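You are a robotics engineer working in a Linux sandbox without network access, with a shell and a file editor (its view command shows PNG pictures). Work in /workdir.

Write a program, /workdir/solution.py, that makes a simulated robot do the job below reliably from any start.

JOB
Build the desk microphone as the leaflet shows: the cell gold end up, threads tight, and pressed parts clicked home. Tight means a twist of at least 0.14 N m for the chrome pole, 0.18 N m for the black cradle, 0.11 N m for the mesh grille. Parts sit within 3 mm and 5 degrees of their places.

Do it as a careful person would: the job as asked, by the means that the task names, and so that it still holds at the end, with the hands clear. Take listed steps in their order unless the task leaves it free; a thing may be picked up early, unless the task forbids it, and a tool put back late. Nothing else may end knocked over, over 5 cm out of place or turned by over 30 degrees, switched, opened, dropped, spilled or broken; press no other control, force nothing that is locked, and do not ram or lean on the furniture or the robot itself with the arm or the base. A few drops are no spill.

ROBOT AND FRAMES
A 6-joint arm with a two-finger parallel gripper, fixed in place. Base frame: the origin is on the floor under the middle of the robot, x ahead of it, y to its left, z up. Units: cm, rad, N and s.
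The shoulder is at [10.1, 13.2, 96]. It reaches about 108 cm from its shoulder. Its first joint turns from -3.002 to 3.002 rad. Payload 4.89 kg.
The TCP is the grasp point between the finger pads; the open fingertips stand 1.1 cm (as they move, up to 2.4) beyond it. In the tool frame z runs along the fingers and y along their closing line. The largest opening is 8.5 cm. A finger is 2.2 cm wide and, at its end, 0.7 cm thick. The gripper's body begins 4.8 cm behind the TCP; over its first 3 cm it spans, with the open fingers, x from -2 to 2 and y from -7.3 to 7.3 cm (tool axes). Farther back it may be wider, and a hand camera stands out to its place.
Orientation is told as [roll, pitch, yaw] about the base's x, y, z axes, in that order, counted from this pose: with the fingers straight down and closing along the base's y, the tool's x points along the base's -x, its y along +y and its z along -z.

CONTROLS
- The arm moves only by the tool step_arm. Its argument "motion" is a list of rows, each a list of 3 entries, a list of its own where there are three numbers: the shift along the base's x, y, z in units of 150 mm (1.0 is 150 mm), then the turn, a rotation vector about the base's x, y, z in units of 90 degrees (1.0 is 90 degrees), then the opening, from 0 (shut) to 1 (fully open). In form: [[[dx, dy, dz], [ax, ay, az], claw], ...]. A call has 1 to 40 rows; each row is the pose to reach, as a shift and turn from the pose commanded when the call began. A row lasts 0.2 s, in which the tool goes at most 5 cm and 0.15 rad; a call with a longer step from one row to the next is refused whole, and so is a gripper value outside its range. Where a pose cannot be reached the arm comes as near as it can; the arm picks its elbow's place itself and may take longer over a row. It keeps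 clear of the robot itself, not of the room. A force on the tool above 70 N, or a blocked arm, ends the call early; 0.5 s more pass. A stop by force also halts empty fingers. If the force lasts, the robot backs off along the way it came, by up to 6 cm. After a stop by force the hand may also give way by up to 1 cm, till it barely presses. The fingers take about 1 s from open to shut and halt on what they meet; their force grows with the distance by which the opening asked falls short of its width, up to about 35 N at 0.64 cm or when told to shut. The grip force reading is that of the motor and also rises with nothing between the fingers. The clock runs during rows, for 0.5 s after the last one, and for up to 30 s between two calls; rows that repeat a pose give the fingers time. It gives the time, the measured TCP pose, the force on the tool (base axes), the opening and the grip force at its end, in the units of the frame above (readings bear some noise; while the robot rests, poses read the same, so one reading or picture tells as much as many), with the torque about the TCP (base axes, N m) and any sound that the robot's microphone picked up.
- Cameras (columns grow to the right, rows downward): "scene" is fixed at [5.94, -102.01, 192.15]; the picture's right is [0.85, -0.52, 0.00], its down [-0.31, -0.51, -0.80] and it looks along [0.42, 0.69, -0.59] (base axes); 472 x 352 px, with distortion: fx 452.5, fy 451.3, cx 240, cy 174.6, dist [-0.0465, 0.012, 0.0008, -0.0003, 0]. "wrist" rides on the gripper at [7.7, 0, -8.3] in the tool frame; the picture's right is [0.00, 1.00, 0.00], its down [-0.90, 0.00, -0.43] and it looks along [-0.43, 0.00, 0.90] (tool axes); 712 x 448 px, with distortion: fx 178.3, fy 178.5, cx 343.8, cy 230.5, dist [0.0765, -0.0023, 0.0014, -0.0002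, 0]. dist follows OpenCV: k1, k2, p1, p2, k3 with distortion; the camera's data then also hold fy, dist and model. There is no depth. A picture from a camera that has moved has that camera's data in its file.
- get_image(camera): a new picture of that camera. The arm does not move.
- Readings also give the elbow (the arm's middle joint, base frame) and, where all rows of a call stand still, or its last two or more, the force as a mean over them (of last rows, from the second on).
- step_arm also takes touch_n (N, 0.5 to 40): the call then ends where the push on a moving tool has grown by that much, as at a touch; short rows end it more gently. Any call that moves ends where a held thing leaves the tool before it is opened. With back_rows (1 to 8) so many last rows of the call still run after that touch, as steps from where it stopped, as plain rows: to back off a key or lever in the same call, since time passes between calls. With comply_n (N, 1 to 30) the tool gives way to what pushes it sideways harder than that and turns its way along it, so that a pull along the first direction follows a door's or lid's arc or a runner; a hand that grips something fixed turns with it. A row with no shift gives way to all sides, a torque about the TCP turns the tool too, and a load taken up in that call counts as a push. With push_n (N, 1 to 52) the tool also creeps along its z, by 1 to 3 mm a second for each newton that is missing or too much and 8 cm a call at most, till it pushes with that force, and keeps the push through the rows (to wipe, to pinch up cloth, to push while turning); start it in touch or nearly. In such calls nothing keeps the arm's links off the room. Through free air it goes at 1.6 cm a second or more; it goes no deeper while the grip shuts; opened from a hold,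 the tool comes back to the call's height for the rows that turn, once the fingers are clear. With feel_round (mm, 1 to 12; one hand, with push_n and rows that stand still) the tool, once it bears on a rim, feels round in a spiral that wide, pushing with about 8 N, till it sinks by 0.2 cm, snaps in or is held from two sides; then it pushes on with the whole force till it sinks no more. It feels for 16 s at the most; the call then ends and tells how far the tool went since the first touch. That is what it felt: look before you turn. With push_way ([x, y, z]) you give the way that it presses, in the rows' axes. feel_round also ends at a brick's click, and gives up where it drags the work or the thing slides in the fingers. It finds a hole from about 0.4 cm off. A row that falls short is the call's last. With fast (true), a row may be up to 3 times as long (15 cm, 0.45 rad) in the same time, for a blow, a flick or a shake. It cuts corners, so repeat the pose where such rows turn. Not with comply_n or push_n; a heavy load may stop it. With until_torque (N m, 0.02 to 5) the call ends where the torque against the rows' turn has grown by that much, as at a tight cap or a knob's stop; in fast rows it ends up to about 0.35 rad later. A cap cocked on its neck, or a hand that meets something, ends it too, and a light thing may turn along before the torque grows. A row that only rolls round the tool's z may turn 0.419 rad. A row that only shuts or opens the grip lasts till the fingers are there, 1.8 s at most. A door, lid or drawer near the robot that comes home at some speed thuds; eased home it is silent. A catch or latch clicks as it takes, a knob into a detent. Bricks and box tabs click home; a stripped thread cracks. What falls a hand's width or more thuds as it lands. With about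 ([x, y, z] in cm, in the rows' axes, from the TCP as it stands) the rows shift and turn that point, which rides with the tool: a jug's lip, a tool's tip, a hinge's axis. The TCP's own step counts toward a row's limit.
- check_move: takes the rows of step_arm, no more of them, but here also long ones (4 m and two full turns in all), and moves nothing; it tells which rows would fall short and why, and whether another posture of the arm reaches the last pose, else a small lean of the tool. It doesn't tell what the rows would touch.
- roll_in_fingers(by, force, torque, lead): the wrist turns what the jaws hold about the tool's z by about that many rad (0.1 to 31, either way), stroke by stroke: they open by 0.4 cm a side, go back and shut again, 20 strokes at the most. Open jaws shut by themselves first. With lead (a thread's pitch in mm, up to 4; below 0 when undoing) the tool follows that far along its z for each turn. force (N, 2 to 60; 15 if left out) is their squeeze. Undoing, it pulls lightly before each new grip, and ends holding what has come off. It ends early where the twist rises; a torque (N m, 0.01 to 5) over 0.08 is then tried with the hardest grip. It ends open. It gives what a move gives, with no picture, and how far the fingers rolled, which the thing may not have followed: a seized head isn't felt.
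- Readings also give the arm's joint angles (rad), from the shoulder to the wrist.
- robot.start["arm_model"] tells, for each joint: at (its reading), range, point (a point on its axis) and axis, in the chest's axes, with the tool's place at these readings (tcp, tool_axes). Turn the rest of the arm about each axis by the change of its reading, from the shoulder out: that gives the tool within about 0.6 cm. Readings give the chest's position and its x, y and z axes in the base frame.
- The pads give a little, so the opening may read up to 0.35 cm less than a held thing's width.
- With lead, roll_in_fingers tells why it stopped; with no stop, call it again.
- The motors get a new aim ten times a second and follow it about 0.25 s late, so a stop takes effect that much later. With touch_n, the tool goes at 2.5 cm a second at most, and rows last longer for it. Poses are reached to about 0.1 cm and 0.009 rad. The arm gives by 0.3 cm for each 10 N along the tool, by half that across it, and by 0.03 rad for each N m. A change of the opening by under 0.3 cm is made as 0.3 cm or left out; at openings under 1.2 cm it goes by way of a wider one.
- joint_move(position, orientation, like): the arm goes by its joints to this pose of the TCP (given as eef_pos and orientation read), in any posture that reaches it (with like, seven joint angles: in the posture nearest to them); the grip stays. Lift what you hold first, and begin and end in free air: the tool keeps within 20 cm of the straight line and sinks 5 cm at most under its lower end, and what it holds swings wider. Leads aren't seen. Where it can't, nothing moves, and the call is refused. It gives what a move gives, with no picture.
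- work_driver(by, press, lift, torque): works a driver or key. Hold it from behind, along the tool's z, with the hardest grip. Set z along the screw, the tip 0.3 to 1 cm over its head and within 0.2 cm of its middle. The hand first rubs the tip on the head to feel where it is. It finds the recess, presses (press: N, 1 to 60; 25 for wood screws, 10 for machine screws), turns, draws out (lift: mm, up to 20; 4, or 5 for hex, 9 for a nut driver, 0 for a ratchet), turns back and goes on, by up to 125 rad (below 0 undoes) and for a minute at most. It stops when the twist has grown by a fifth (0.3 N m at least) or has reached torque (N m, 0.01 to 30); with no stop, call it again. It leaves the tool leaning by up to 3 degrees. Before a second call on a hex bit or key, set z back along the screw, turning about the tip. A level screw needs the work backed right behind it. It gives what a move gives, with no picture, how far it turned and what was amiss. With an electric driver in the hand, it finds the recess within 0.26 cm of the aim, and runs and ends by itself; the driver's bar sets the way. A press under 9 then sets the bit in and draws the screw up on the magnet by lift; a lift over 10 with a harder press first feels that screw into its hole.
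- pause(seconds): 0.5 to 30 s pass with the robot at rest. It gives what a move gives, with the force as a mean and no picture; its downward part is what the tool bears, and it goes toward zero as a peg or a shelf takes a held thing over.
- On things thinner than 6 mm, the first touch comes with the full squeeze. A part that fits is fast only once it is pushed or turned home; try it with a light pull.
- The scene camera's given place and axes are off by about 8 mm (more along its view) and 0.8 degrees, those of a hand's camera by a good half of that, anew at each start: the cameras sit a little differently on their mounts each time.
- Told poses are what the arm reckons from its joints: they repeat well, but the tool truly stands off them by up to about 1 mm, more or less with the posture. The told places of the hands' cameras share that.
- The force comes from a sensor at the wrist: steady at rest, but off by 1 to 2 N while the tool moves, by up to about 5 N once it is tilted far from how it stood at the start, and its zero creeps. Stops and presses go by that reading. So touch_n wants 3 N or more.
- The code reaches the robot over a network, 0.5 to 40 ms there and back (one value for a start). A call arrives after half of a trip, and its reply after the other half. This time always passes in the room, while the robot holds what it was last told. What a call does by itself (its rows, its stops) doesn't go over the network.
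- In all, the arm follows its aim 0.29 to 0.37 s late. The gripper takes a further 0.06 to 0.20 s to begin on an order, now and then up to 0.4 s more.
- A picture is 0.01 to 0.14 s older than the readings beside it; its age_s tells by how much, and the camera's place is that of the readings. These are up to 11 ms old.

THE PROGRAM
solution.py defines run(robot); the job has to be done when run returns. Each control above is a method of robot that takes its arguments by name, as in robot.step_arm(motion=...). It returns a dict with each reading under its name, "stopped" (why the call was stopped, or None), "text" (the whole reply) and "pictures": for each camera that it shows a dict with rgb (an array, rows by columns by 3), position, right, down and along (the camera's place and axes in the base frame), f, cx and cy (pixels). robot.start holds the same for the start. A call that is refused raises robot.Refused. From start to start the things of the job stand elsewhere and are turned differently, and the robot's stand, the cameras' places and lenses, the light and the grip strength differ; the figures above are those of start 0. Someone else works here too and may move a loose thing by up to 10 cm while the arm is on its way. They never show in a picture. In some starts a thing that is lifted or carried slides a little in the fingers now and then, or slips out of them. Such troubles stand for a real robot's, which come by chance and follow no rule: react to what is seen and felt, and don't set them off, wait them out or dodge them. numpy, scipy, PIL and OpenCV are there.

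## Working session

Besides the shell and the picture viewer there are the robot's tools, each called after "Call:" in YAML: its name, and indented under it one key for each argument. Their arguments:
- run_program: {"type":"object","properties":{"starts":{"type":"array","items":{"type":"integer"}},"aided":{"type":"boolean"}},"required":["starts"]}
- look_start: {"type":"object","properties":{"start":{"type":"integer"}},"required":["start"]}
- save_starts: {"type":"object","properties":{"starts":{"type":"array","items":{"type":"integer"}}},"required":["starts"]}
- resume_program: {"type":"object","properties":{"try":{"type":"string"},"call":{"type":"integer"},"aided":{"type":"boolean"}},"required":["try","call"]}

Start 0 reads:
time_s: 0.0
eef_pos: [58.81, -2.53, 111.61]
orientation: [0.0, 0.0, 0.0]
contact_force: [0.0, 0.0, 0.0]
wrist_torque: [0.0, 0.0, 0.0]
opening: 8.51
grip_force: 0.0
joint angles: [-0.304, 0.047, 0.0, 1.59, 1.639, 1.571, -0.304]
elbow: [8.08, 0.11, 138.51]
chest position: [0.01, 0.0, 96.01]
chest axes: [[1.0, 0.0, 0.0], [0.0, 1.0, 0.0], [0.0, 0.0, 1.0]]
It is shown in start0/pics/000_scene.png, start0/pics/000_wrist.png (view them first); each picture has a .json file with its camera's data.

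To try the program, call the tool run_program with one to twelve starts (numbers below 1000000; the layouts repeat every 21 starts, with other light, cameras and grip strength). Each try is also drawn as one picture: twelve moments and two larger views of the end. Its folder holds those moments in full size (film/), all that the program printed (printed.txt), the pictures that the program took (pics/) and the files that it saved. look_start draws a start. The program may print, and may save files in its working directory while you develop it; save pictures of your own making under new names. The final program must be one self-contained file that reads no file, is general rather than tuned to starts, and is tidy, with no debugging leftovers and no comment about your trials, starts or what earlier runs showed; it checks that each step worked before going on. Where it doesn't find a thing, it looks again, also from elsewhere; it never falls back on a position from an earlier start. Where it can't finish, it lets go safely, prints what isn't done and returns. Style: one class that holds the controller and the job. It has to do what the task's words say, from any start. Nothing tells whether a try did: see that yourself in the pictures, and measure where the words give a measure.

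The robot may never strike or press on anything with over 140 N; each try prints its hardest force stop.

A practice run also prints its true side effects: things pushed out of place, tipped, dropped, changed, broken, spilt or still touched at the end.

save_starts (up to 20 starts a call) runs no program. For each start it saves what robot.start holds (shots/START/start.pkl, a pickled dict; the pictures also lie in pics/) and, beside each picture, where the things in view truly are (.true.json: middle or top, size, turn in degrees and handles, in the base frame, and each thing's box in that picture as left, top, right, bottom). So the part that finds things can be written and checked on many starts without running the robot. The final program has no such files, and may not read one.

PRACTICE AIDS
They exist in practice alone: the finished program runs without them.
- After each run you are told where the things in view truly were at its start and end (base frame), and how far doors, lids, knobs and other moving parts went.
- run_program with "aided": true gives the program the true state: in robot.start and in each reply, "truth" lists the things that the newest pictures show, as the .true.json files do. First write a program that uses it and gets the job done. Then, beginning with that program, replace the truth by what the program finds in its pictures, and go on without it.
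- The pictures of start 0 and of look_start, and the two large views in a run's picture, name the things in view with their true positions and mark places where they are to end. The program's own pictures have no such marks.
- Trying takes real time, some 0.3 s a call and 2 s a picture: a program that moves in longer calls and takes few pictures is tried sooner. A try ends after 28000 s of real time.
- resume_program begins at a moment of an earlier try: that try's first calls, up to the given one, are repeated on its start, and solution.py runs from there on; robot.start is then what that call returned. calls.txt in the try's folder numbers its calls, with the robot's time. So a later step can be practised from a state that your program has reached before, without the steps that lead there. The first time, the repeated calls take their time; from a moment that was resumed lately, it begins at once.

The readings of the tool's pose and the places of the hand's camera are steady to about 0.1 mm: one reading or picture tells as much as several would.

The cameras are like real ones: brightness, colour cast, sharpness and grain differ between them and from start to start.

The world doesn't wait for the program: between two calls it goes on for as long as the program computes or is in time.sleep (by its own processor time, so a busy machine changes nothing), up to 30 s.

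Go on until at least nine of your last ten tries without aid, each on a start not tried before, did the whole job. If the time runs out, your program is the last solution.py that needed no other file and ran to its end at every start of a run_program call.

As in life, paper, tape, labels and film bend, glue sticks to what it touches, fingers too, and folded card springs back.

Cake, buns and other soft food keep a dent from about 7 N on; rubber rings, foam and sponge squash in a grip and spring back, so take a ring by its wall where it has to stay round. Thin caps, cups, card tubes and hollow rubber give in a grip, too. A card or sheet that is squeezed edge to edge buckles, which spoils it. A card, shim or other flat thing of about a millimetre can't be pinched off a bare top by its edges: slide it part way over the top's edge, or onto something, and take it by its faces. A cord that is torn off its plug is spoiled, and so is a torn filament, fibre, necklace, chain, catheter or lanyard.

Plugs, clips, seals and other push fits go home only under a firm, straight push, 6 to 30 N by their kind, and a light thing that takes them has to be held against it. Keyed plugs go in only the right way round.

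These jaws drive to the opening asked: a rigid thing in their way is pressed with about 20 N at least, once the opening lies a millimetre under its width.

```bash
cd /workdir; ls -laR . | head -50; cat start0/pics/*.json; nproc; free -g; python3 -c "import cv2, numpy, scipy; print(cv2.__version__, numpy.__version__, scipy.__version__)"; pip list 2>/dev/null
```

```text
.:
total 16
drwxr-xr-x  4 agent agent 4096 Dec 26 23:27 .
drwxr-xr-x 22 root  root  4096 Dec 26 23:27 ..
drwxr-xr-x  2 agent agent 4096 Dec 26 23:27 pics
drwxr-xr-x  3 agent agent 4096 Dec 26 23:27 start0

./pics:
total 8
drwxr-xr-x 2 agent agent 4096 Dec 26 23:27 .
drwxr-xr-x 4 agent agent 4096 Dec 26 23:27 ..

./start0:
total 12
drwxr-xr-x 3 agent agent 4096 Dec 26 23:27 .
drwxr-xr-x 4 agent agent 4096 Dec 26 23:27 ..
drwxr-xr-x 2 agent agent 4096 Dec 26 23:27 pics

./start0/pics:
total 656
drwxr-xr-x 2 agent agent   4096 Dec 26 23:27 .
drwxr-xr-x 3 agent agent   4096 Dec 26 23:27 ..
-rw-r--r-- 1 agent agent    273 Jan  1  1970 000_scene.json
-rw-r--r-- 1 agent agent 258716 Jan  1  1970 000_scene.png
-rw-r--r-- 1 agent agent    270 Jan  1  1970 000_wrist.json
-rw-r--r-- 1 agent agent 391707 Jan  1  1970 000_wrist.png
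{"position": [5.94, -102.01, 192.15], "right": [0.8514, -0.5246, 0.0], "down": [-0.3115, -0.5056, -0.8045], "along": [0.422, 0.685, -0.5939], "f": 452.5, "cx": 240.0, "cy": 174.6, "fy": 451.3, "dist": [-0.0465, 0.012, 0.0008, -0.0003, 0], "model": "radial", "age_s": 0.073}{"position": [51.17, -2.54, 119.82], "right": [-0.0008, 1.0, 0.0011], "down": [0.902, 0.0002, 0.4317], "along": [0.4317, 0.0013, -0.902], "f": 178.3, "cx": 343.8, "cy": 230.5, "fy": 178.5, "dist": [0.0765, -0.0023, 0.0014, -0.0002, 0], "model": "radial", "age_s": 0.039}2
               total        used        free      shared  buff/cache   available
Mem:               3           0           3           0           0           3
Swap:              0           0           0
4.12.0 2.3.5 1.16.1
```

View /workdir/start0/pics/000_scene.png

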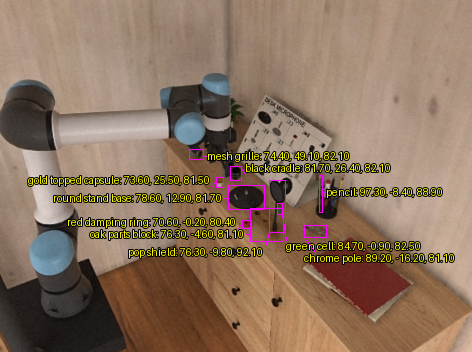

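View /workdir/start0/pics/000_wrist.png

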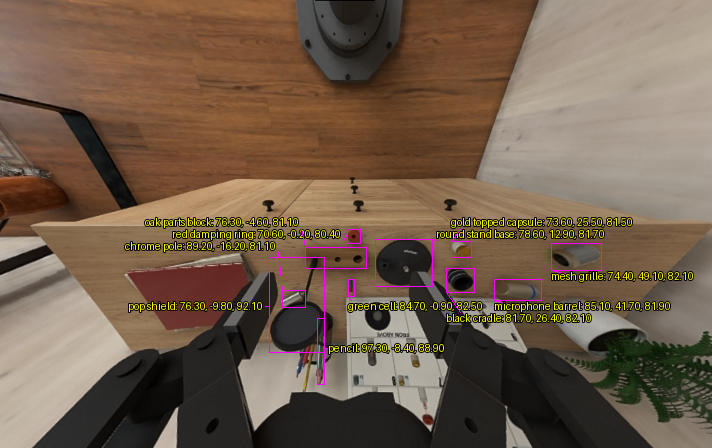

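Call:
save_starts:
  starts: [0,1,2,3,4,5,6,7,8,9,10,11,12,13,14,15,16,17,18,19]

```text
shots/0: start.pkl, pics/000_scene.true.json, pics/000_wrist.true.json
shots/1: start.pkl, pics/000_scene.true.json, pics/000_wrist.true.json
shots/2: start.pkl, pics/000_scene.true.json, pics/000_wrist.true.json
shots/3: start.pkl, pics/000_scene.true.json, pics/000_wrist.true.json
shots/4: start.pkl, pics/000_scene.true.json, pics/000_wrist.true.json
shots/5: start.pkl, pics/000_scene.true.json, pics/000_wrist.true.json
shots/6: start.pkl, pics/000_scene.true.json, pics/000_wrist.true.json
shots/7: start.pkl, pics/000_scene.true.json, pics/000_wrist.true.json
shots/8: start.pkl, pics/000_scene.true.json, pics/000_wrist.true.json
shots/9: start.pkl, pics/000_scene.true.json, pics/000_wrist.true.json
shots/10: start.pkl, pics/000_scene.true.json, pics/000_wrist.true.json
shots/11: start.pkl, pics/000_scene.true.json, pics/000_wrist.true.json
shots/12: start.pkl, pics/000_scene.true.json, pics/000_wrist.true.json
shots/13: start.pkl, pics/000_scene.true.json, pics/000_wrist.true.json
shots/14: start.pkl, pics/000_scene.true.json, pics/000_wrist.true.json
shots/15: start.pkl, pics/000_scene.true.json, pics/000_wrist.true.json
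shots/16: start.pkl, pics/000_scene.true.json, pics/000_wrist.true.json
shots/17: start.pkl, pics/000_scene.true.json, pics/000_wrist.true.json
shots/18: start.pkl, pics/000_scene.true.json, pics/000_wrist.true.json
shots/19: start.pkl, pics/000_scene.true.json, pics/000_wrist.true.json
```

Call:
look_start:
  start: 1

```text
time_s: 0.0
eef_pos: [35.62, 26.23, 116.58]
orientation: [0.0, 0.0, -0.001]
contact_force: [0.0, 0.0, 0.0]
wrist_torque: [0.0, 0.0, 0.0]
opening: 8.53
grip_force: 0.1
joint angles: [0.379, -0.281, 0.0, 1.751, 1.47, 1.571, 0.38]
elbow: [-5.18, -3.69, 136.8]
chest position: [-0.0, -0.01, 95.98]
chest axes: [[1.0, -0.0002, 0.0], [0.0002, 1.0, 0.0], [0.0, 0.0, 1.0]]
pictures: runs/002_start1/pics/000_scene.png, runs/002_start1/pics/000_wrist.png
```

```bash
cd /workdir; python3 -c "
import pickle, json
s=pickle.load(open('shots/0/start.pkl','rb'))
for k,v in s.items():
    if k=='pictures':
        for c,p in v.items():
            print(c,{a:(b if a!='rgb' else b.shape) for a,b in p.items()})
    else: print(k,v)
"; python3 -m json.tool --compact shots/0/pics/000_wrist.true.json; echo; cat shots/0/pics/000_scene.true.json; ls shots/0/pics
```

```text
stopped None
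text time_s: 0.0
eef_pos: [58.81, -2.53, 111.61]
orientation: [0.0, 0.0, 0.0]
contact_force: [0.0, 0.0, 0.0]
wrist_torque: [0.0, 0.0, 0.0]
opening: 8.51
grip_force: 0.0
joint angles: [-0.304, 0.047, 0.0, 1.59, 1.639, 1.571, -0.304]
elbow: [8.08, 0.11, 138.51]
chest position: [0.01, 0.0, 96.01]
chest axes: [[1.0, 0.0, 0.0], [0.0, 1.0, 0.0], [0.0, 0.0, 1.0]]
time_s 0.0
eef_pos [58.81, -2.53, 111.61]
orientation [0.0, 0.0, 0.0]
contact_force [0.0, 0.0, 0.0]
wrist_torque [0.0, 0.0, 0.0]
opening 8.51
grip_force 0.0
joint angles [-0.304, 0.047, 0.0, 1.59, 1.639, 1.571, -0.304]
elbow [8.08, 0.11, 138.51]
chest position [0.01, 0.0, 96.01]
chest axes [[1.0, 0.0, 0.0], [0.0, 1.0, 0.0], [0.0, 0.0, 1.0]]
scene {'position': array([   5.94, -102.01,  192.15]), 'right': array([ 0.8514, -0.5246,  0.    ]), 'down': array([-0.3115, -0.5056, -0.8045]), 'along': array([ 0.422 ,  0.685 , -0.5939]), 'f': 452.5, 'cx': 240.0, 'cy': 174.6, 'fy': 451.3, 'dist': array([-0.0465,  0.012 ,  0.0008, -0.0003,  0.    ]), 'model': 'radial', 'age_s': 0.073, 'rgb': (352, 472, 3)}
wrist {'position': array([ 51.17,  -2.54, 119.82]), 'right': array([-8.0e-04,  1.0e+00,  1.1e-03]), 'down': array([9.020e-01, 2.000e-04, 4.317e-01]), 'along': array([ 0.4317,  0.0013, -0.902 ]), 'f': 178.3, 'cx': 343.8, 'cy': 230.5, 'fy': 178.5, 'dist': array([ 0.0765, -0.0023,  0.0014, -0.0002,  0.    ]), 'model': 'radial', 'age_s': 0.039, 'rgb': (448, 712, 3)}
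arm_model {'at': [-0.30421, 0.04782, 0.0, 1.59017, 1.63817, 1.57062, -0.30404], 'range': [[-2.96706, 2.96706], [-1.65806, 1.95477], [0.0, 0.0], [0.03491, 2.86234], [-1.15192, 4.76475], [-2.96706, 2.96706], [-3.05433, 3.05433]], 'point': [[6.0, 0.0, 0.0], [10.13, 13.17, 0.0], [10.13, 13.17, 0.0], [8.15, 0.06, 42.45], [45.47, -11.65, 39.82], [49.27, 0.46, 39.82], [58.81, -2.53, 29.82]], 'axis': [[0.0, 0.0, 1.0], [0.2995, 0.9541, 0.0], [0.0, 0.0, 0.0], [0.2995, 0.9541, 0.0], [-0.2995, -0.9541, 0.0], [-0.9541, 0.2995, -0.0001], [0.0001, 0.0002, -1.0]], 'slides': [False, False, False, False, False, False, False], 'tcp': [58.81, -2.53, 15.61], 'tool_axes': [[-1.0, 0.0001, -0.0001], [0.0001, 1.0, 0.0002], [0.0001, 0.0002, -1.0]]}
{"time_s":0.0,"things":[{"name":"round stand base","centre":[78.6,12.9,81.7],"size":[14.0,14.0,3.4],"yaw":-103.0,"tilt":0,"foot_top_z":[80.0,83.4],"box":[375,239,432,286]},{"name":"red damping ring","centre":[70.6,-0.2,80.4],"size":[3.2,3.2,0.9],"yaw":167.0,"tilt":0,"foot_top_z":[80.0,80.9],"box":[347,229,360,243]},{"name":"green cell","centre":[84.7,-0.9,82.5],"size":[1.4,1.4,5.0],"yaw":-77.0,"tilt":0,"foot_top_z":[80.0,85.0],"box":[348,279,354,296]},{"name":"chrome pole","centre":[89.2,-16.2,81.1],"size":[2.2,2.2,7.9],"yaw":122.0,"tilt":90,"foot_top_z":[80.0,82.2],"box":[282,290,305,307]},{"name":"black cradle","centre":[81.7,26.4,82.1],"size":[4.8,4.8,4.2],"yaw":34.0,"tilt":0,"foot_top_z":[80.0,84.2],"box":[446,268,474,292]},{"name":"microphone barrel","centre":[85.1,41.7,81.9],"size":[3.8,3.8,8.6],"yaw":-100.0,"tilt":90,"foot_top_z":[80.0,83.8],"box":[494,279,541,300]},{"name":"gold topped capsule","centre":[73.6,25.5,81.5],"size":[2.8,2.8,3.0],"yaw":141.0,"tilt":0,"foot_top_z":[80.0,83.0],"box":[451,241,471,257]},{"name":"mesh grille","centre":[74.4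,49.1,82.1],"size":[4.3,4.3,5.3],"yaw":155.0,"tilt":90,"foot_top_z":[80.0,84.3],"box":[551,243,601,270]},{"name":"pop shield","centre":[76.3,-9.8,92.1],"size":[1.6,8.0,22.7],"yaw":1.0,"tilt":0,"foot_top_z":[80.8,103.5],"box":[269,257,324,352]},{"name":"oak parts block","centre":[76.3,-4.6,81.1],"size":[15.0,4.4,2.2],"yaw":-89.0,"tilt":0,"foot_top_z":[80.0,82.2],"box":[305,247,366,268]},{"name":"pencil","centre":[97.3,-8.4,88.9],"size":[17.2,0.8,0.8],"yaw":-29.0,"tilt":83,"foot_top_z":[80.3,97.5],"box":[317,318,324,384]}]}

{"time_s": 0.0, "things": [{"name": "round stand base", "centre": [78.6, 12.9, 81.7], "size": [14.0, 14.0, 3.4], "yaw": -103.0, "tilt": 0, "foot_top_z": [80.0, 83.4], "box": [228, 185, 264, 209]}, {"name": "red damping ring", "centre": [70.6, -0.2, 80.4], "size": [3.2, 3.2, 0.9], "yaw": 167.0, "tilt": 0, "foot_top_z": [80.0, 80.9], "box": [242, 220, 251, 228]}, {"name": "green cell", "centre": [84.7, -0.9, 82.5], "size": [1.4, 1.4, 5.0], "yaw": -77.0, "tilt": 0, "foot_top_z": [80.0, 85.0], "box": [277, 203, 282, 214]}, {"name": "chrome pole", "centre": [89.2, -16.2, 81.1], "size": [2.2, 2.2, 7.9], "yaw": 122.0, "tilt": 90, "foot_top_z": [80.0, 82.2], "box": [304, 225, 326, 237]}, {"name": "black cradle", "centre": [81.7, 26.4, 82.1], "size": [4.8, 4.8, 4.2], "yaw": 34.0, "tilt": 0, "foot_top_z": [80.0, 84.2], "box": [230, 166, 241, 180]}, {"name": "microphone barrel", "centre": [85.1, 41.7, 81.9], "size": [3.8, 3.8, 8.6], "yaw": -100.0, "tilt": 90, "foot_top_z": [80.0, 83.8]}, {"name": "gold topped capsule", "centre": [73.6, 25.5, 81.5], "size": [2.8, 2.8, 3.0], "yaw": 141.0, "tilt": 0, "foot_top_z": [80.0, 83.0], "box": [216, 177, 223, 187]}, {"name": "mesh grille", "centre": [74.4, 49.1, 82.1], "size": [4.3, 4.3, 5.3], "yaw": 155.0, "tilt": 90, "foot_top_z":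 [80.0, 84.3], "box": [189, 149, 203, 159]}, {"name": "pop shield", "centre": [76.3, -9.8, 92.1], "size": [1.6, 8.0, 22.7], "yaw": 1.0, "tilt": 0, "foot_top_z": [80.8, 103.5], "box": [269, 180, 285, 232]}, {"name": "oak parts block", "centre": [76.3, -4.6, 81.1], "size": [15.0, 4.4, 2.2], "yaw": -89.0, "tilt": 0, "foot_top_z": [80.0, 82.2], "box": [250, 208, 283, 241]}, {"name": "pencil", "centre": [97.3, -8.4, 88.9], "size": [17.2, 0.8, 0.8], "yaw": -29.0, "tilt": 83, "foot_top_z": [80.3, 97.5], "box": [319, 175, 322, 212]}]}000_scene.json
000_scene.png
000_scene.true.json
000_wrist.json
000_wrist.png
000_wrist.true.json
```

View /workdir/runs/002_start1/pics/000_scene.png

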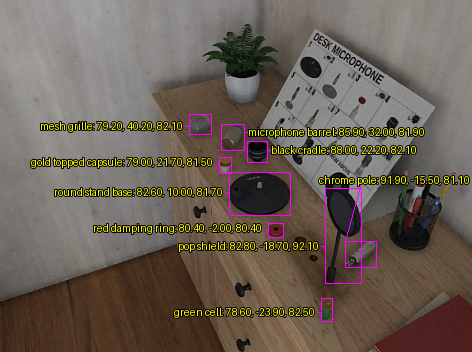

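View /workdir/runs/002_start1/pics/000_wrist.png

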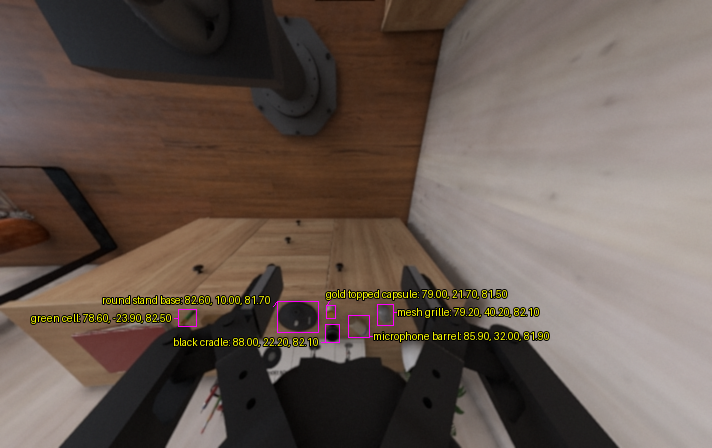

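```bash
cd /workdir; cat > tab.py <<'E'
import pickle, json, sys, numpy as np
for s in map(int,sys.argv[1:]):
    st=pickle.load(open(f'shots/{s}/start.pkl','rb'))
    T={}
    for c in('scene','wrist'):
        for t in json.load(open(f'shots/{s}/pics/000_{c}.true.json'))['things']: T[t['name']]=t
    sc=st['pictures']['scene']
    print('==',s,st['eef_pos'],st['orientation'],st['chest position'],'scene',sc['position'],sc['rgb'].shape,sc['f'],'wrist',st['pictures']['wrist']['rgb'].shape,st['pictures']['wrist']['f'],st['arm_model']['point'][0])
    for n in sorted(T): t=T[n]; print('   ',n.ljust(22),t['centre'],t['size'],t['yaw'],t['tilt'],t['foot_top_z'])
E
python3 tab.py $(seq 0 19)
python3 -c "
import cv2,numpy as np
for k in range(2):
  ims=[cv2.resize(cv2.imread(f'shots/{s}/pics/000_scene.png'),(472,352)) for s in range(k*12,min(20,k*12+12))]
  while len(ims)%4: ims.append(ims[0]*0)
  cv2.imwrite(f'pics/sheet{k}.png',np.vstack([np.hstack(ims[i:i+4]) for i in range(0,len(ims),4)]))
"
```

```text
== 0 [58.81, -2.53, 111.61] [0.0, 0.0, 0.0] [0.01, 0.0, 96.01] scene [   5.94 -102.01  192.15] (352, 472, 3) 452.5 wrist (448, 712, 3) 178.3 [6.0, 0.0, 0.0]
    black cradle           [81.7, 26.4, 82.1] [4.8, 4.8, 4.2] 34.0 0 [80.0, 84.2]
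    chrome pole            [89.2, -16.2, 81.1] [2.2, 2.2, 7.9] 122.0 90 [80.0, 82.2]
    gold topped capsule    [73.6, 25.5, 81.5] [2.8, 2.8, 3.0] 141.0 0 [80.0, 83.0]
    green cell             [84.7, -0.9, 82.5] [1.4, 1.4, 5.0] -77.0 0 [80.0, 85.0]
    mesh grille            [74.4, 49.1, 82.1] [4.3, 4.3, 5.3] 155.0 90 [80.0, 84.3]
    microphone barrel      [85.1, 41.7, 81.9] [3.8, 3.8, 8.6] -100.0 90 [80.0, 83.8]
    oak parts block        [76.3, -4.6, 81.1] [15.0, 4.4, 2.2] -89.0 0 [80.0, 82.2]
    pencil                 [97.3, -8.4, 88.9] [17.2, 0.8, 0.8] -29.0 83 [80.3, 97.5]
    pop shield             [76.3, -9.8, 92.1] [1.6, 8.0, 22.7] 1.0 0 [80.8, 103.5]
    red damping ring       [70.6, -0.2, 80.4] [3.2, 3.2, 0.9] 167.0 0 [80.0, 80.9]
    round stand base       [78.6, 12.9, 81.7] [14.0, 14.0, 3.4] -103.0 0 [80.0, 83.4]
== 1 [35.62, 26.23, 116.58] [0.0, 0.0, -0.001] [-0.0, -0.01, 95.98] scene [ 46.79 -59.28 149.77] (352, 472, 3) 451.2 wrist (448, 712, 3) 178.3 [6.0, 0.0, 0.0]
    black cradle           [88.0, 22.2, 82.1] [4.8, 4.8, 4.2] -11.0 0 [80.0, 84.2]
    chrome pole            [91.9, -15.5, 81.1] [2.2, 2.2, 7.9] -163.0 90 [80.0, 82.2]
    gold topped capsule    [79.0, 21.7, 81.5] [2.8, 2.8, 3.0] -94.0 0 [80.0, 83.0]
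    green cell             [78.6, -23.9, 82.5] [1.4, 1.4, 5.0] 30.0 0 [80.0, 85.0]
    mesh grille            [79.2, 40.2, 82.1] [4.3, 4.3, 5.3] -128.0 90 [80.0, 84.3]
    microphone barrel      [85.9, 32.0, 81.9] [3.8, 3.8, 8.6] -139.0 90 [80.0, 83.8]
    pop shield             [82.8, -18.7, 92.1] [1.6, 8.0, 22.7] 0.0 0 [80.8, 103.5]
    red damping ring       [80.4, -2.0, 80.4] [3.2, 3.2, 0.9] 127.0 0 [80.0, 80.9]
    round stand base       [82.6, 10.0, 81.7] [14.0, 14.0, 3.4] 174.0 0 [80.0, 83.4]
== 2 [45.11, 33.26, 120.39] [0.0, 0.0, 0.0] [-0.01, 0.01, 95.98] scene [ 41.29 -48.02 168.28] (352, 472, 3) 440.2 wrist (448, 712, 3) 178.3 [6.0, 0.0, 0.0]
    black cradle           [84.1, 28.9, 82.1] [4.8, 4.8, 4.2] 128.0 0 [80.0, 84.2]
    chrome pole            [91.0, -27.1, 81.1] [2.2, 2.2, 7.9] -110.0 90 [80.0, 82.2]
    gold topped capsule    [73.2, 24.1, 81.5] [2.8, 2.8, 3.0] -44.0 0 [80.0, 83.0]
    green cell             [70.0, -18.6, 82.5] [1.4, 1.4, 5.0] -65.0 0 [80.0, 85.0]
    mesh grille            [84.0, 18.8, 82.1] [4.3, 4.3, 5.3] -109.0 90 [80.0, 84.3]
    microphone barrel      [74.7, 32.4, 81.9] [3.8, 3.8, 8.6] 179.0 90 [80.0, 83.8]
    pop shield             [76.6, -22.6, 92.1] [1.6, 8.0, 22.7] 0.0 0 [80.8, 103.5]
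    red damping ring       [91.4, -16.1, 80.4] [3.2, 3.2, 0.9] 16.0 0 [80.0, 80.9]
    round stand base       [79.8, 6.3, 81.7] [14.0, 14.0, 3.4] -87.0 0 [80.0, 83.4]
== 3 [50.44, -24.46, 120.45] [0.0, 0.0, 0.0] [0.01, 0.01, 96.01] scene [ 20.62  66.9  142.73] (352, 472, 3) 429.0 wrist (448, 712, 3) 178.3 [6.0, 0.0, 0.0]
    black cradle           [74.5, 29.2, 82.1] [4.8, 4.8, 4.2] 121.0 0 [80.0, 84.2]
    chrome pole            [82.6, 2.0, 81.1] [2.2, 2.2, 7.9] 119.0 90 [80.0, 82.2]
    gold topped capsule    [71.5, 37.0, 81.5] [2.8, 2.8, 3.0] -89.0 0 [80.0, 83.0]
    green cell             [71.6, 2.9, 82.5] [1.4, 1.4, 5.0] -18.0 0 [80.0, 85.0]
    mesh grille            [82.0, 29.1, 82.1] [4.3, 4.3, 5.3] 114.0 90 [80.0, 84.3]
    microphone barrel      [79.4, 39.2, 81.9] [3.8, 3.8, 8.6] 174.0 90 [80.0, 83.8]
    pop shield             [78.5, -17.4, 92.1] [1.6, 8.0, 22.7] 1.0 0 [80.8, 103.5]
    red damping ring       [88.4, -8.4, 80.4] [3.2, 3.2, 0.9] 175.0 0 [80.0, 80.9]
    round stand base       [78.6, 15.8, 81.7] [14.0, 14.0, 3.4] -97.0 0 [80.0, 83.4]
== 4 [54.41, 18.41, 113.89] [0.0, 0.0, 0.0] [0.0, 0.01, 95.98] scene [ 43.21  51.62 161.01] (352, 472, 3) 452.5 wrist (448, 712, 3) 178.3 [6.0, 0.0, 0.0]
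    black cradle           [88.6, 33.4, 82.1] [4.8, 4.8, 4.2] -5.0 0 [80.0, 84.2]
    chrome pole            [90.9, 3.2, 81.1] [2.2, 2.2, 7.9] 102.0 90 [80.0, 82.2]
    gold topped capsule    [82.6, 35.0, 81.5] [2.8, 2.8, 3.0] 90.0 0 [80.0, 83.0]
    green cell             [82.9, 0.1, 82.5] [1.4, 1.4, 5.0] 140.0 0 [80.0, 85.0]
    mesh grille            [80.3, 43.2, 82.1] [4.3, 4.3, 5.3] 114.0 90 [80.0, 84.3]
    microphone barrel      [79.8, 28.8, 84.3] [3.8, 3.8, 8.6] -71.0 0 [80.0, 88.6]
    pop shield             [78.8, -16.2, 92.1] [1.6, 8.0, 22.7] -1.0 0 [80.8, 103.5]
    red damping ring       [76.6, 2.8, 80.4] [3.2, 3.2, 0.9] -116.0 0 [80.0, 80.9]
    round stand base       [84.7, 16.6, 81.7] [14.0, 14.0, 3.4] -87.0 0 [80.0, 83.4]
== 5 [44.44, 27.16, 119.03] [0.0, -0.002, 0.0] [0.0, -0.0, 96.0] scene [ 44.93  55.9  165.35] (352, 472, 3) 404.5 wrist (448, 712, 3) 178.3 [6.0, 0.0, 0.0]
    black cradle           [78.9, 33.1, 82.1] [4.8, 4.8, 4.2] -79.0 0 [80.0, 84.2]
    chrome pole            [74.6, -4.9, 81.1] [2.2, 2.2, 7.9] 100.0 90 [80.0, 82.2]
    gold topped capsule    [76.3, 40.7, 81.5] [2.8, 2.8, 3.0] 143.0 0 [80.0, 83.0]
    green cell             [77.2, 5.1, 82.5] [1.4, 1.4, 5.0] 178.0 0 [80.0, 85.0]
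    mesh grille            [88.2, 32.0, 82.1] [4.3, 4.3, 5.3] 47.0 90 [80.0, 84.3]
    microphone barrel      [86.2, 41.6, 81.9] [3.8, 3.8, 8.6] 12.0 90 [80.0, 83.8]
    pop shield             [81.6, -9.0, 92.1] [1.6, 8.0, 22.7] 1.0 0 [80.8, 103.5]
    red damping ring       [88.3, 4.0, 80.4] [3.2, 3.2, 0.9] -19.0 0 [80.0, 80.9]
    round stand base       [83.0, 17.3, 81.7] [14.0, 14.0, 3.4] 11.0 0 [80.0, 83.4]
== 6 [41.87, 23.08, 111.56] [0.0, -0.002, 0.001] [0.02, -0.0, 96.01] scene [ 13.89 -28.92 144.21] (352, 472, 3) 452.5 wrist (448, 712, 3) 178.3 [6.0, 0.0, 0.0]
    black cradle           [85.6, 44.1, 82.1] [4.8, 4.8, 4.2] 2.0 0 [80.0, 84.2]
    chrome pole            [73.1, 9.4, 81.1] [2.2, 2.2, 7.9] 11.0 90 [80.0, 82.2]
    gold topped capsule    [78.7, 42.6, 81.5] [2.8, 2.8, 3.0] -80.0 0 [80.0, 83.0]
    green cell             [84.4, -12.4, 82.5] [1.4, 1.4, 5.0] -136.0 0 [80.0, 85.0]
    mesh grille            [82.3, 34.7, 82.1] [4.3, 4.3, 5.3] 173.0 90 [80.0, 84.3]
    microphone barrel      [77.5, 50.7, 81.9] [3.8, 3.8, 8.6] 93.0 90 [80.0, 83.8]
    pop shield             [78.7, -9.7, 92.1] [1.6, 8.0, 22.7] 4.0 0 [80.8, 103.5]
    red damping ring       [88.0, -3.9, 80.4] [3.2, 3.2, 0.9] -90.0 0 [80.0, 80.9]
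    round stand base       [79.7, 20.7, 81.7] [14.0, 14.0, 3.4] -95.0 0 [80.0, 83.4]
== 7 [34.78, 34.35, 118.69] [-0.002, 0.0, 0.0] [0.01, 0.01, 96.0] scene [ 33.85  47.17 174.22] (352, 472, 3) 451.1 wrist (448, 712, 3) 178.3 [6.0, 0.0, 0.0]
    black cradle           [82.7, 25.0, 82.1] [4.8, 4.8, 4.2] -175.0 0 [80.0, 84.2]
    chrome pole            [99.0, -11.3, 81.1] [2.2, 2.2, 7.9] 28.0 90 [80.0, 82.2]
    gold topped capsule    [83.8, 38.2, 81.5] [2.8, 2.8, 3.0] 96.0 0 [80.0, 83.0]
    green cell             [91.3, -14.2, 82.5] [1.4, 1.4, 5.0] 22.0 0 [80.0, 85.0]
    mesh grille            [91.2, 28.6, 82.6] [4.3, 4.3, 5.3] -86.0 0 [80.0, 85.3]
    microphone barrel      [93.0, 37.1, 81.9] [3.8, 3.8, 8.6] -167.0 90 [80.0, 83.8]
    pop shield             [84.8, -15.6, 92.1] [1.6, 8.0, 22.7] -7.0 0 [80.8, 103.5]
    red damping ring       [94.9, -24.3, 80.4] [3.2, 3.2, 0.9] -153.0 0 [80.0, 80.9]
    round stand base       [88.0, 11.9, 81.7] [14.0, 14.0, 3.4] -82.0 0 [80.0, 83.4]
== 8 [47.53, -21.7, 119.47] [-0.002, 0.0, 0.0] [-0.01, 0.01, 96.01] scene [ 27.35  50.35 154.04] (352, 472, 3) 424.4 wrist (448, 712, 3) 178.3 [6.0, 0.0, 0.0]
    black cradle           [74.7, 23.3, 82.1] [4.8, 4.8, 4.2] -37.0 0 [80.0, 84.2]
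    chrome pole            [79.7, -10.5, 81.1] [2.2, 2.2, 7.9] -162.0 90 [80.0, 82.2]
    gold topped capsule    [85.4, 15.0, 81.5] [2.8, 2.8, 3.0] -151.0 0 [80.0, 83.0]
    green cell             [87.2, -7.5, 82.5] [1.4, 1.4, 5.0] 66.0 0 [80.0, 85.0]
    mesh grille            [75.0, 35.5, 82.1] [4.3, 4.3, 5.3] 148.0 90 [80.0, 84.3]
    microphone barrel      [85.2, 29.2, 81.9] [3.8, 3.8, 8.6] 106.0 90 [80.0, 83.8]
    pop shield             [78.9, -28.1, 92.1] [1.6, 8.0, 22.7] -5.0 0 [80.8, 103.5]
    red damping ring       [71.9, -12.5, 80.4] [3.2, 3.2, 0.9] 172.0 0 [80.0, 80.9]
    round stand base       [79.6, 3.2, 81.7] [14.0, 14.0, 3.4] -96.0 0 [80.0, 83.4]
== 9 [32.51, 36.16, 117.16] [0.0, 0.0, 0.0] [0.02, 0.0, 96.0] scene [ 50.17  33.91 186.16] (352, 472, 3) 363.9 wrist (448, 712, 3) 178.3 [6.0, 0.0, 0.0]
    black cradle           [81.9, 48.6, 82.1] [4.8, 4.8, 4.2] -177.0 0 [80.0, 84.2]
    chrome pole            [78.9, -10.0, 81.1] [2.2, 2.2, 7.9] -86.0 90 [80.0, 82.2]
    gold topped capsule    [85.9, 22.6, 81.5] [2.8, 2.8, 3.0] 178.0 0 [80.0, 83.0]
    green cell             [79.5, -18.9, 82.5] [1.4, 1.4, 5.0] -125.0 0 [80.0, 85.0]
    mesh grille            [87.0, 32.4, 82.1] [4.3, 4.3, 5.3] -147.0 90 [80.0, 84.3]
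    microphone barrel      [86.0, 40.9, 81.9] [3.8, 3.8, 8.6] -167.0 90 [80.0, 83.8]
    pop shield             [84.8, -13.1, 92.1] [1.6, 8.0, 22.7] -4.0 0 [80.8, 103.5]
    red damping ring       [92.1, -11.8, 80.4] [3.2, 3.2, 0.9] 162.0 0 [80.0, 80.9]
    round stand base       [84.4, 10.0, 81.7] [14.0, 14.0, 3.4] -99.0 0 [80.0, 83.4]
== 10 [54.89, -11.45, 117.87] [-0.002, 0.0, 0.0] [-0.0, -0.0, 96.01] scene [ 53.21  64.62 165.07] (352, 472, 3) 346.9 wrist (448, 712, 3) 178.3 [6.0, 0.0, 0.0]
    black cradle           [76.2, -0.9, 82.1] [4.8, 4.8, 4.2] 70.0 0 [80.0, 84.2]
    chrome pole            [75.4, -8.3, 81.1] [2.2, 2.2, 7.9] -136.0 90 [80.0, 82.2]
    gold topped capsule    [86.4, 38.7, 81.5] [2.8, 2.8, 3.0] 11.0 0 [80.0, 83.0]
    green cell             [102.1, -19.1, 82.5] [1.4, 1.4, 5.0] -146.0 0 [80.0, 85.0]
    mesh grille            [88.0, 29.3, 82.1] [4.3, 4.3, 5.3] 65.0 90 [80.0, 84.3]
    microphone barrel      [80.1, 40.9, 81.9] [3.8, 3.8, 8.6] -103.0 90 [80.0, 83.8]
    pop shield             [83.0, -17.3, 92.1] [1.6, 8.0, 22.7] -2.0 0 [80.8, 103.5]
    red damping ring       [94.5, -7.4, 80.4] [3.2, 3.2, 0.9] -178.0 0 [80.0, 80.9]
    round stand base       [81.7, 15.3, 81.7] [14.0, 14.0, 3.4] 67.0 0 [80.0, 83.4]
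== 11 [50.01, -15.19, 110.1] [0.001, 0.0, -0.002] [0.0, -0.0, 96.0] scene [ 34.47  53.06 158.12] (352, 472, 3) 390.0 wrist (448, 712, 3) 178.3 [6.0, 0.0, 0.0]
    black cradle           [74.6, 24.2, 82.1] [4.8, 4.8, 4.2] -74.0 0 [80.0, 84.2]
    chrome pole            [71.5, -9.9, 81.1] [2.2, 2.2, 7.9] -50.0 90 [80.0, 82.2]
    gold topped capsule    [73.3, 32.2, 81.5] [2.8, 2.8, 3.0] -21.0 0 [80.0, 83.0]
    green cell             [78.9, -2.2, 82.5] [1.4, 1.4, 5.0] -27.0 0 [80.0, 85.0]
    mesh grille            [82.5, 32.7, 82.1] [4.3, 4.3, 5.3] 97.0 90 [80.0, 84.3]
    microphone barrel      [69.8, 41.4, 81.9] [3.8, 3.8, 8.6] -31.0 90 [80.0, 83.8]
    oak parts block        [78.0, -12.5, 81.1] [15.0, 4.4, 2.2] -91.0 0 [80.0, 82.2]
    pop shield             [77.9, -17.7, 92.1] [1.6, 8.0, 22.7] -1.0 0 [80.8, 103.5]
    red damping ring       [85.2, -10.0, 80.4] [3.2, 3.2, 0.9] -109.0 0 [80.0, 80.9]
    round stand base       [78.2, 10.6, 81.7] [14.0, 14.0, 3.4] 14.0 0 [80.0, 83.4]
== 12 [46.88, -30.81, 116.09] [-0.002, 0.0, 0.0] [0.01, -0.01, 95.99] scene [ 45.02  15.51 186.85] (352, 472, 3) 416.6 wrist (448, 712, 3) 178.3 [6.0, 0.0, 0.0]
    black cradle           [73.2, 44.1, 82.1] [4.8, 4.8, 4.2] -47.0 0 [80.0, 84.2]
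    chrome pole            [85.3, -7.8, 81.1] [2.2, 2.2, 7.9] 79.0 90 [80.0, 82.2]
    gold topped capsule    [70.5, 22.4, 81.5] [2.8, 2.8, 3.0] -177.0 0 [80.0, 83.0]
    green cell             [75.2, -7.4, 82.5] [1.4, 1.4, 5.0] 120.0 0 [80.0, 85.0]
    mesh grille            [80.4, 25.7, 82.1] [4.3, 4.3, 5.3] 91.0 90 [80.0, 84.3]
    microphone barrel      [81.2, 35.3, 81.9] [3.8, 3.8, 8.6] -154.0 90 [80.0, 83.8]
    pop shield             [74.0, -23.0, 92.1] [1.6, 8.0, 22.7] 0.0 0 [80.8, 103.5]
    red damping ring       [72.7, 31.0, 80.4] [3.2, 3.2, 0.9] -56.0 0 [80.0, 80.9]
    round stand base       [78.8, 9.8, 81.7] [14.0, 14.0, 3.4] -77.0 0 [80.0, 83.4]
== 13 [52.75, 18.92, 110.37] [0.0, 0.0, 0.0] [0.0, -0.0, 96.03] scene [ 50.2   33.53 177.48] (352, 472, 3) 351.2 wrist (448, 712, 3) 178.3 [6.0, 0.0, 0.0]
    black cradle           [72.6, 38.5, 82.1] [4.8, 4.8, 4.2] -101.0 0 [80.0, 84.2]
    chrome pole            [82.5, 6.6, 81.1] [2.2, 2.2, 7.9] 3.0 90 [80.0, 82.2]
    gold topped capsule    [74.1, 48.2, 81.5] [2.8, 2.8, 3.0] 19.0 0 [80.0, 83.0]
    green cell             [83.4, -2.9, 82.5] [1.4, 1.4, 5.0] 77.0 0 [80.0, 85.0]
    mesh grille            [80.0, 35.0, 82.6] [4.3, 4.3, 5.3] -94.0 0 [80.0, 85.3]
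    microphone barrel      [82.7, 44.5, 81.9] [3.8, 3.8, 8.6] -123.0 90 [80.0, 83.8]
    oak parts block        [75.4, -4.2, 81.1] [15.0, 4.4, 2.2] -107.0 0 [80.0, 82.2]
    pop shield             [73.9, -9.2, 92.1] [1.6, 8.0, 22.7] -17.0 0 [80.8, 103.5]
    red damping ring       [88.3, -7.1, 80.4] [3.2, 3.2, 0.9] 33.0 0 [80.0, 80.9]
    round stand base       [80.4, 16.4, 81.7] [14.0, 14.0, 3.4] -91.0 0 [80.0, 83.4]
== 14 [55.86, -2.87, 119.96] [0.0, 0.0, 0.002] [-0.02, 0.0, 96.0] scene [ 30.53 -48.15 141.12] (352, 472, 3) 452.5 wrist (448, 712, 3) 178.3 [6.0, 0.0, 0.0]
    black cradle           [85.0, 32.8, 82.1] [4.8, 4.8, 4.2] -153.0 0 [80.0, 84.2]
    chrome pole            [84.0, -5.8, 81.1] [2.2, 2.2, 7.9] -24.0 90 [79.5, 82.7]
    gold topped capsule    [82.3, 25.4, 81.5] [2.8, 2.8, 3.0] -152.0 0 [80.0, 83.0]
    green cell             [81.9, -5.9, 82.5] [1.4, 1.4, 5.0] 68.0 0 [80.0, 85.0]
    mesh grille            [89.6, 22.1, 82.1] [4.3, 4.3, 5.3] -91.0 90 [80.0, 84.3]
    microphone barrel      [79.9, 41.8, 81.9] [3.8, 3.8, 8.6] -28.0 90 [80.0, 83.8]
    pop shield             [78.7, -22.7, 92.1] [1.6, 8.0, 22.7] -7.0 0 [80.8, 103.5]
    red damping ring       [90.7, -6.8, 80.5] [3.2, 3.2, 0.9] 75.0 0 [80.0, 80.9]
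    round stand base       [83.0, 7.5, 81.7] [14.0, 14.0, 3.4] -94.0 0 [80.0, 83.4]
== 15 [55.54, 7.45, 120.43] [0.0, 0.0, 0.0] [0.01, -0.0, 96.01] scene [ 44.38  60.06 162.11] (352, 472, 3) 395.6 wrist (448, 712, 3) 178.3 [6.0, 0.0, 0.0]
    black cradle           [79.0, 25.9, 82.1] [4.8, 4.8, 4.2] -102.0 0 [80.0, 84.2]
    chrome pole            [87.9, -19.8, 81.1] [2.2, 2.2, 7.9] 82.0 90 [80.0, 82.2]
    gold topped capsule    [74.1, 17.3, 81.5] [2.8, 2.8, 3.0] -45.0 0 [80.0, 83.0]
    green cell             [92.3, -19.0, 82.5] [1.4, 1.4, 5.0] -164.0 0 [80.0, 85.0]
    mesh grille            [82.7, 18.3, 82.1] [4.3, 4.3, 5.3] 25.0 90 [80.0, 84.3]
    microphone barrel      [80.9, 35.3, 81.9] [3.8, 3.8, 8.6] 72.0 90 [80.0, 83.8]
    pop shield             [74.1, -16.8, 92.1] [1.6, 8.0, 22.7] 6.0 0 [80.8, 103.5]
    red damping ring       [83.0, -8.3, 80.4] [3.2, 3.2, 0.9] 162.0 0 [80.0, 80.9]
    round stand base       [80.9, 6.4, 81.7] [14.0, 14.0, 3.4] -90.0 0 [80.0, 83.4]
== 16 [42.8, 40.17, 117.53] [0.0, 0.002, 0.0] [0.0, 0.01, 96.0] scene [ 14.94 -53.61 143.77] (352, 472, 3) 379.2 wrist (448, 712, 3) 178.3 [6.0, 0.0, 0.0]
    black cradle           [82.0, 19.6, 82.1] [4.8, 4.8, 4.2] -103.0 0 [80.0, 84.2]
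    chrome pole            [91.0, -13.7, 81.1] [2.2, 2.2, 7.9] -74.0 90 [80.0, 82.2]
    gold topped capsule    [87.0, 30.4, 81.5] [2.8, 2.8, 3.0] -52.0 0 [80.0, 83.0]
    green cell             [80.4, -7.6, 82.5] [1.4, 1.4, 5.0] 6.0 0 [80.0, 85.0]
    mesh grille            [91.1, 18.5, 82.6] [4.3, 4.3, 5.3] -95.0 0 [80.0, 85.3]
    microphone barrel      [93.1, 24.9, 84.3] [3.8, 3.8, 8.6] -65.0 0 [80.0, 88.6]
    pop shield             [83.6, -26.1, 92.1] [1.6, 8.0, 22.7] -4.0 0 [80.8, 103.5]
    red damping ring       [91.4, -26.0, 80.4] [3.2, 3.2, 0.9] -103.0 0 [80.0, 80.9]
    round stand base       [89.0, 5.5, 81.7] [14.0, 14.0, 3.4] -100.0 0 [80.0, 83.4]
== 17 [10.39, 46.27, 118.49] [0.0, 0.0, 0.0] [0.0, 0.0, 96.01] scene [ -6.32  75.12 166.97] (352, 472, 3) 358.0 wrist (448, 712, 3) 178.3 [6.0, 0.0, 0.0]
    black cradle           [40.2, 75.3, 82.1] [4.8, 4.8, 4.2] -28.0 0 [80.0, 84.2]
    chrome pole            [60.9, 37.2, 81.1] [2.2, 2.2, 7.9] -91.0 90 [80.0, 82.2]
    gold topped capsule    [28.4, 73.2, 81.5] [2.8, 2.8, 3.0] 14.0 0 [80.0, 83.0]
    green cell             [72.8, 54.1, 82.5] [1.4, 1.4, 5.0] 90.0 0 [80.0, 85.0]
    mesh grille            [23.6, 82.7, 82.1] [4.3, 4.3, 5.3] 87.0 90 [80.0, 84.3]
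    microphone barrel      [34.6, 83.4, 81.9] [3.8, 3.8, 8.6] 9.0 90 [80.0, 83.8]
    pop shield             [69.4, 46.7, 92.1] [1.6, 8.0, 22.7] 61.0 0 [80.8, 103.5]
    red damping ring       [55.6, 46.9, 80.4] [3.2, 3.2, 0.9] -125.0 0 [80.0, 80.9]
    round stand base       [47.6, 63.9, 81.7] [14.0, 14.0, 3.4] -54.0 0 [80.0, 83.4]
== 18 [54.67, -12.55, 115.89] [0.0, -0.002, -0.002] [-0.01, -0.0, 95.99] scene [ 61.1   30.47 178.84] (352, 472, 3) 356.9 wrist (448, 712, 3) 178.3 [6.0, 0.0, 0.0]
    black cradle           [84.0, 26.4, 82.1] [4.8, 4.8, 4.2] -179.0 0 [80.0, 84.2]
    chrome pole            [95.0, -2.4, 81.1] [2.2, 2.2, 7.9] -106.0 90 [80.0, 82.2]
    gold topped capsule    [83.2, 34.4, 81.5] [2.8, 2.8, 3.0] 139.0 0 [80.0, 83.0]
    green cell             [94.6, -10.9, 82.5] [1.4, 1.4, 5.0] -169.0 0 [80.0, 85.0]
    mesh grille            [93.5, 27.8, 82.6] [4.3, 4.3, 5.3] -87.0 0 [80.0, 85.3]
    microphone barrel      [84.2, 43.0, 81.9] [3.8, 3.8, 8.6] -114.0 90 [80.0, 83.8]
    pop shield             [87.8, -13.7, 92.1] [1.6, 8.0, 22.7] 0.0 0 [80.8, 103.5]
    red damping ring       [82.5, 0.0, 80.4] [3.2, 3.2, 0.9] 7.0 0 [80.0, 80.9]
    round stand base       [89.0, 12.6, 81.7] [14.0, 14.0, 3.4] -154.0 0 [80.0, 83.4]
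== 19 [50.92, 22.29, 111.07] [0.0, 0.0, 0.0] [-0.01, 0.01, 96.01] scene [ 50.56  56.8  162.66] (352, 472, 3) 354.2 wrist (448, 712, 3) 178.3 [6.0, 0.0, 0.0]
    black cradle           [83.5, 25.8, 82.1] [4.8, 4.8, 4.2] -111.0 0 [80.0, 84.2]
    chrome pole            [87.7, -2.8, 81.1] [2.2, 2.2, 7.9] -35.0 90 [80.0, 82.2]
    gold topped capsule    [88.9, 35.1, 81.5] [2.8, 2.8, 3.0] 168.0 0 [80.0, 83.0]
    green cell             [94.6, -15.5, 82.5] [1.4, 1.4, 5.0] -96.0 0 [80.0, 85.0]
    mesh grille            [92.2, 28.8, 82.1] [4.3, 4.3, 5.3] 15.0 90 [80.0, 84.3]
    microphone barrel      [82.9, 42.2, 81.9] [3.8, 3.8, 8.6] -123.0 90 [80.0, 83.8]
    pop shield             [88.6, -19.1, 92.1] [1.6, 8.0, 22.7] 9.0 0 [80.8, 103.5]
    red damping ring       [95.3, -7.2, 80.4] [3.2, 3.2, 0.9] -36.0 0 [80.0, 80.9]
    round stand base       [89.6, 11.0, 81.7] [14.0, 14.0, 3.4] -79.0 0 [80.0, 83.4]
```

View /workdir/pics/sheet0.png

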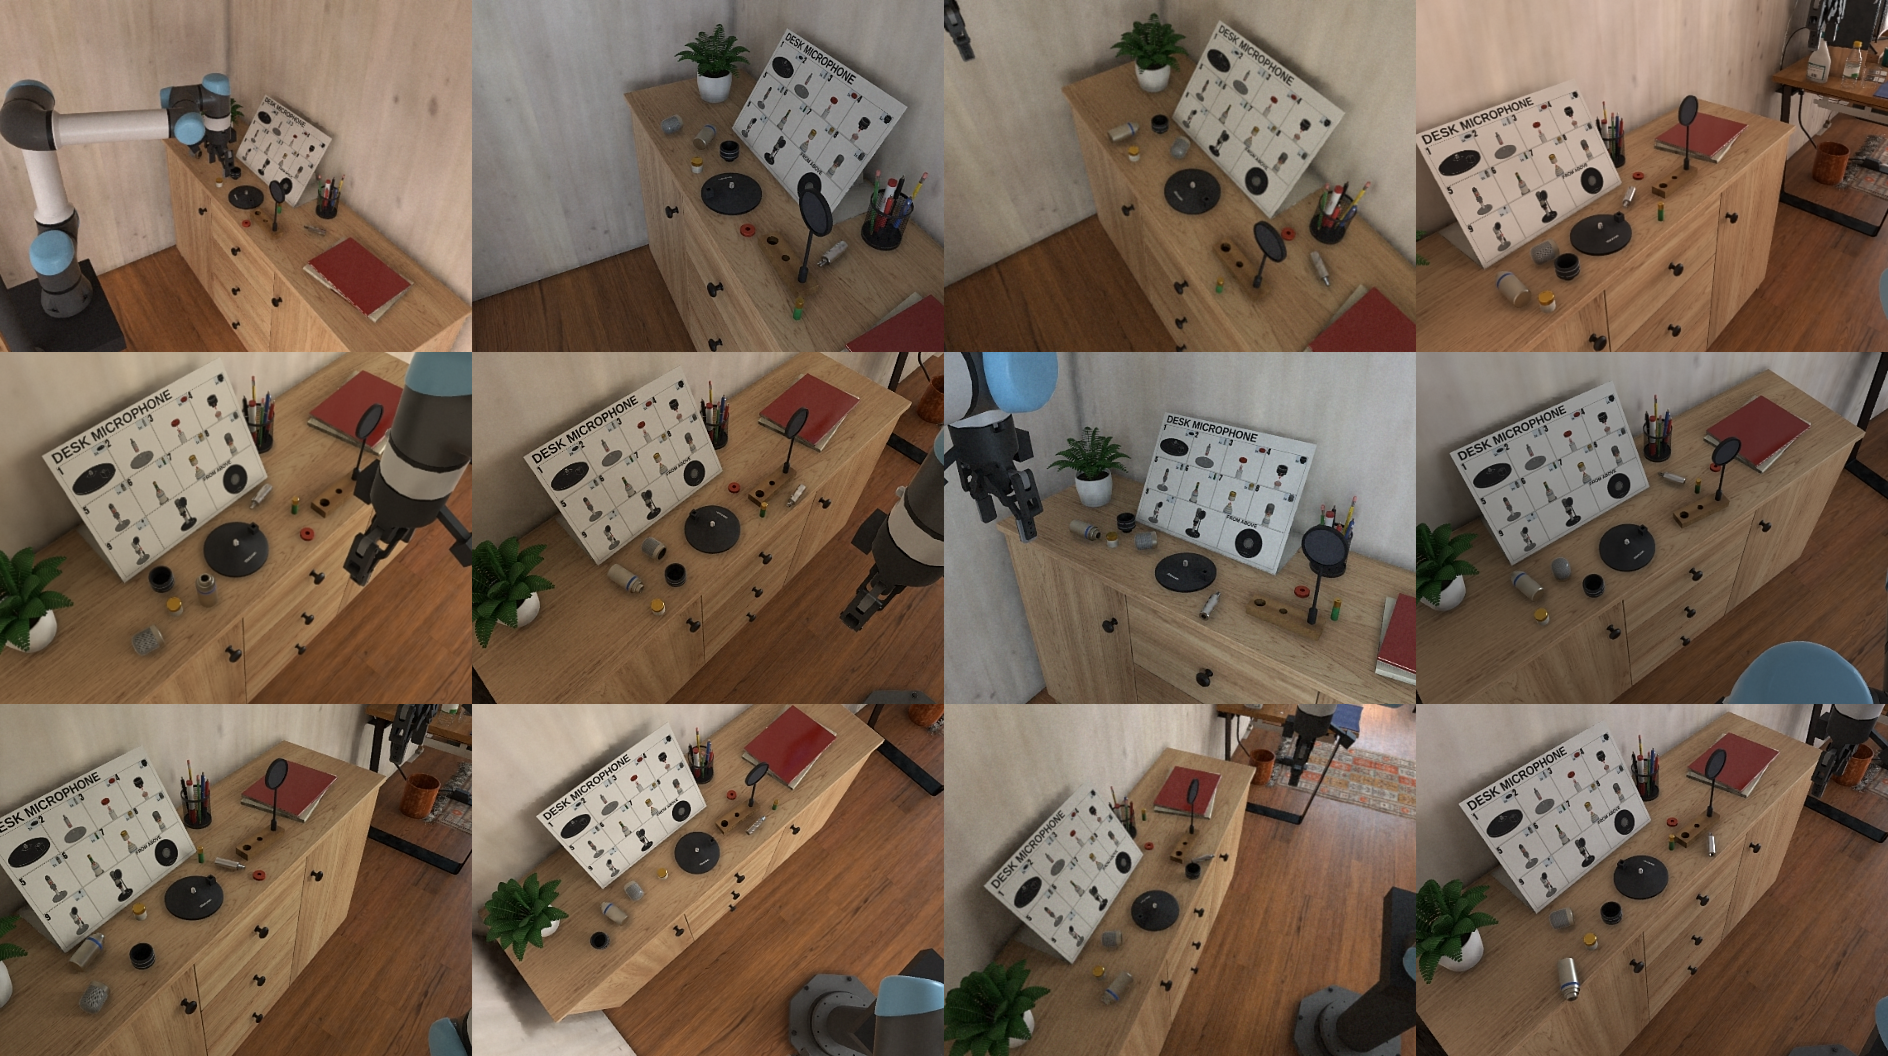

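Call:
save_starts:
  starts: [20,21,22,23,24,25,26,27,28,29,30,31,32,33,34,35,36,37,38,39]

```text
shots/20: start.pkl, pics/000_scene.true.json, pics/000_wrist.true.json
shots/21: start.pkl, pics/000_scene.true.json, pics/000_wrist.true.json
shots/22: start.pkl, pics/000_scene.true.json, pics/000_wrist.true.json
shots/23: start.pkl, pics/000_scene.true.json, pics/000_wrist.true.json
shots/24: start.pkl, pics/000_scene.true.json, pics/000_wrist.true.json
shots/25: start.pkl, pics/000_scene.true.json, pics/000_wrist.true.json
shots/26: start.pkl, pics/000_scene.true.json, pics/000_wrist.true.json
shots/27: start.pkl, pics/000_scene.true.json, pics/000_wrist.true.json
shots/28: start.pkl, pics/000_scene.true.json, pics/000_wrist.true.json
shots/29: start.pkl, pics/000_scene.true.json, pics/000_wrist.true.json
shots/30: start.pkl, pics/000_scene.true.json, pics/000_wrist.true.json
shots/31: start.pkl, pics/000_scene.true.json, pics/000_wrist.true.json
shots/32: start.pkl, pics/000_scene.true.json, pics/000_wrist.true.json
shots/33: start.pkl, pics/000_scene.true.json, pics/000_wrist.true.json
shots/34: start.pkl, pics/000_scene.true.json, pics/000_wrist.true.json
shots/35: start.pkl, pics/000_scene.true.json, pics/000_wrist.true.json
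shots/36: start.pkl, pics/000_scene.true.json, pics/000_wrist.true.json
shots/37: start.pkl, pics/000_scene.true.json, pics/000_wrist.true.json
shots/38: start.pkl, pics/000_scene.true.json, pics/000_wrist.true.json
shots/39: start.pkl, pics/000_scene.true.json, pics/000_wrist.true.json
```

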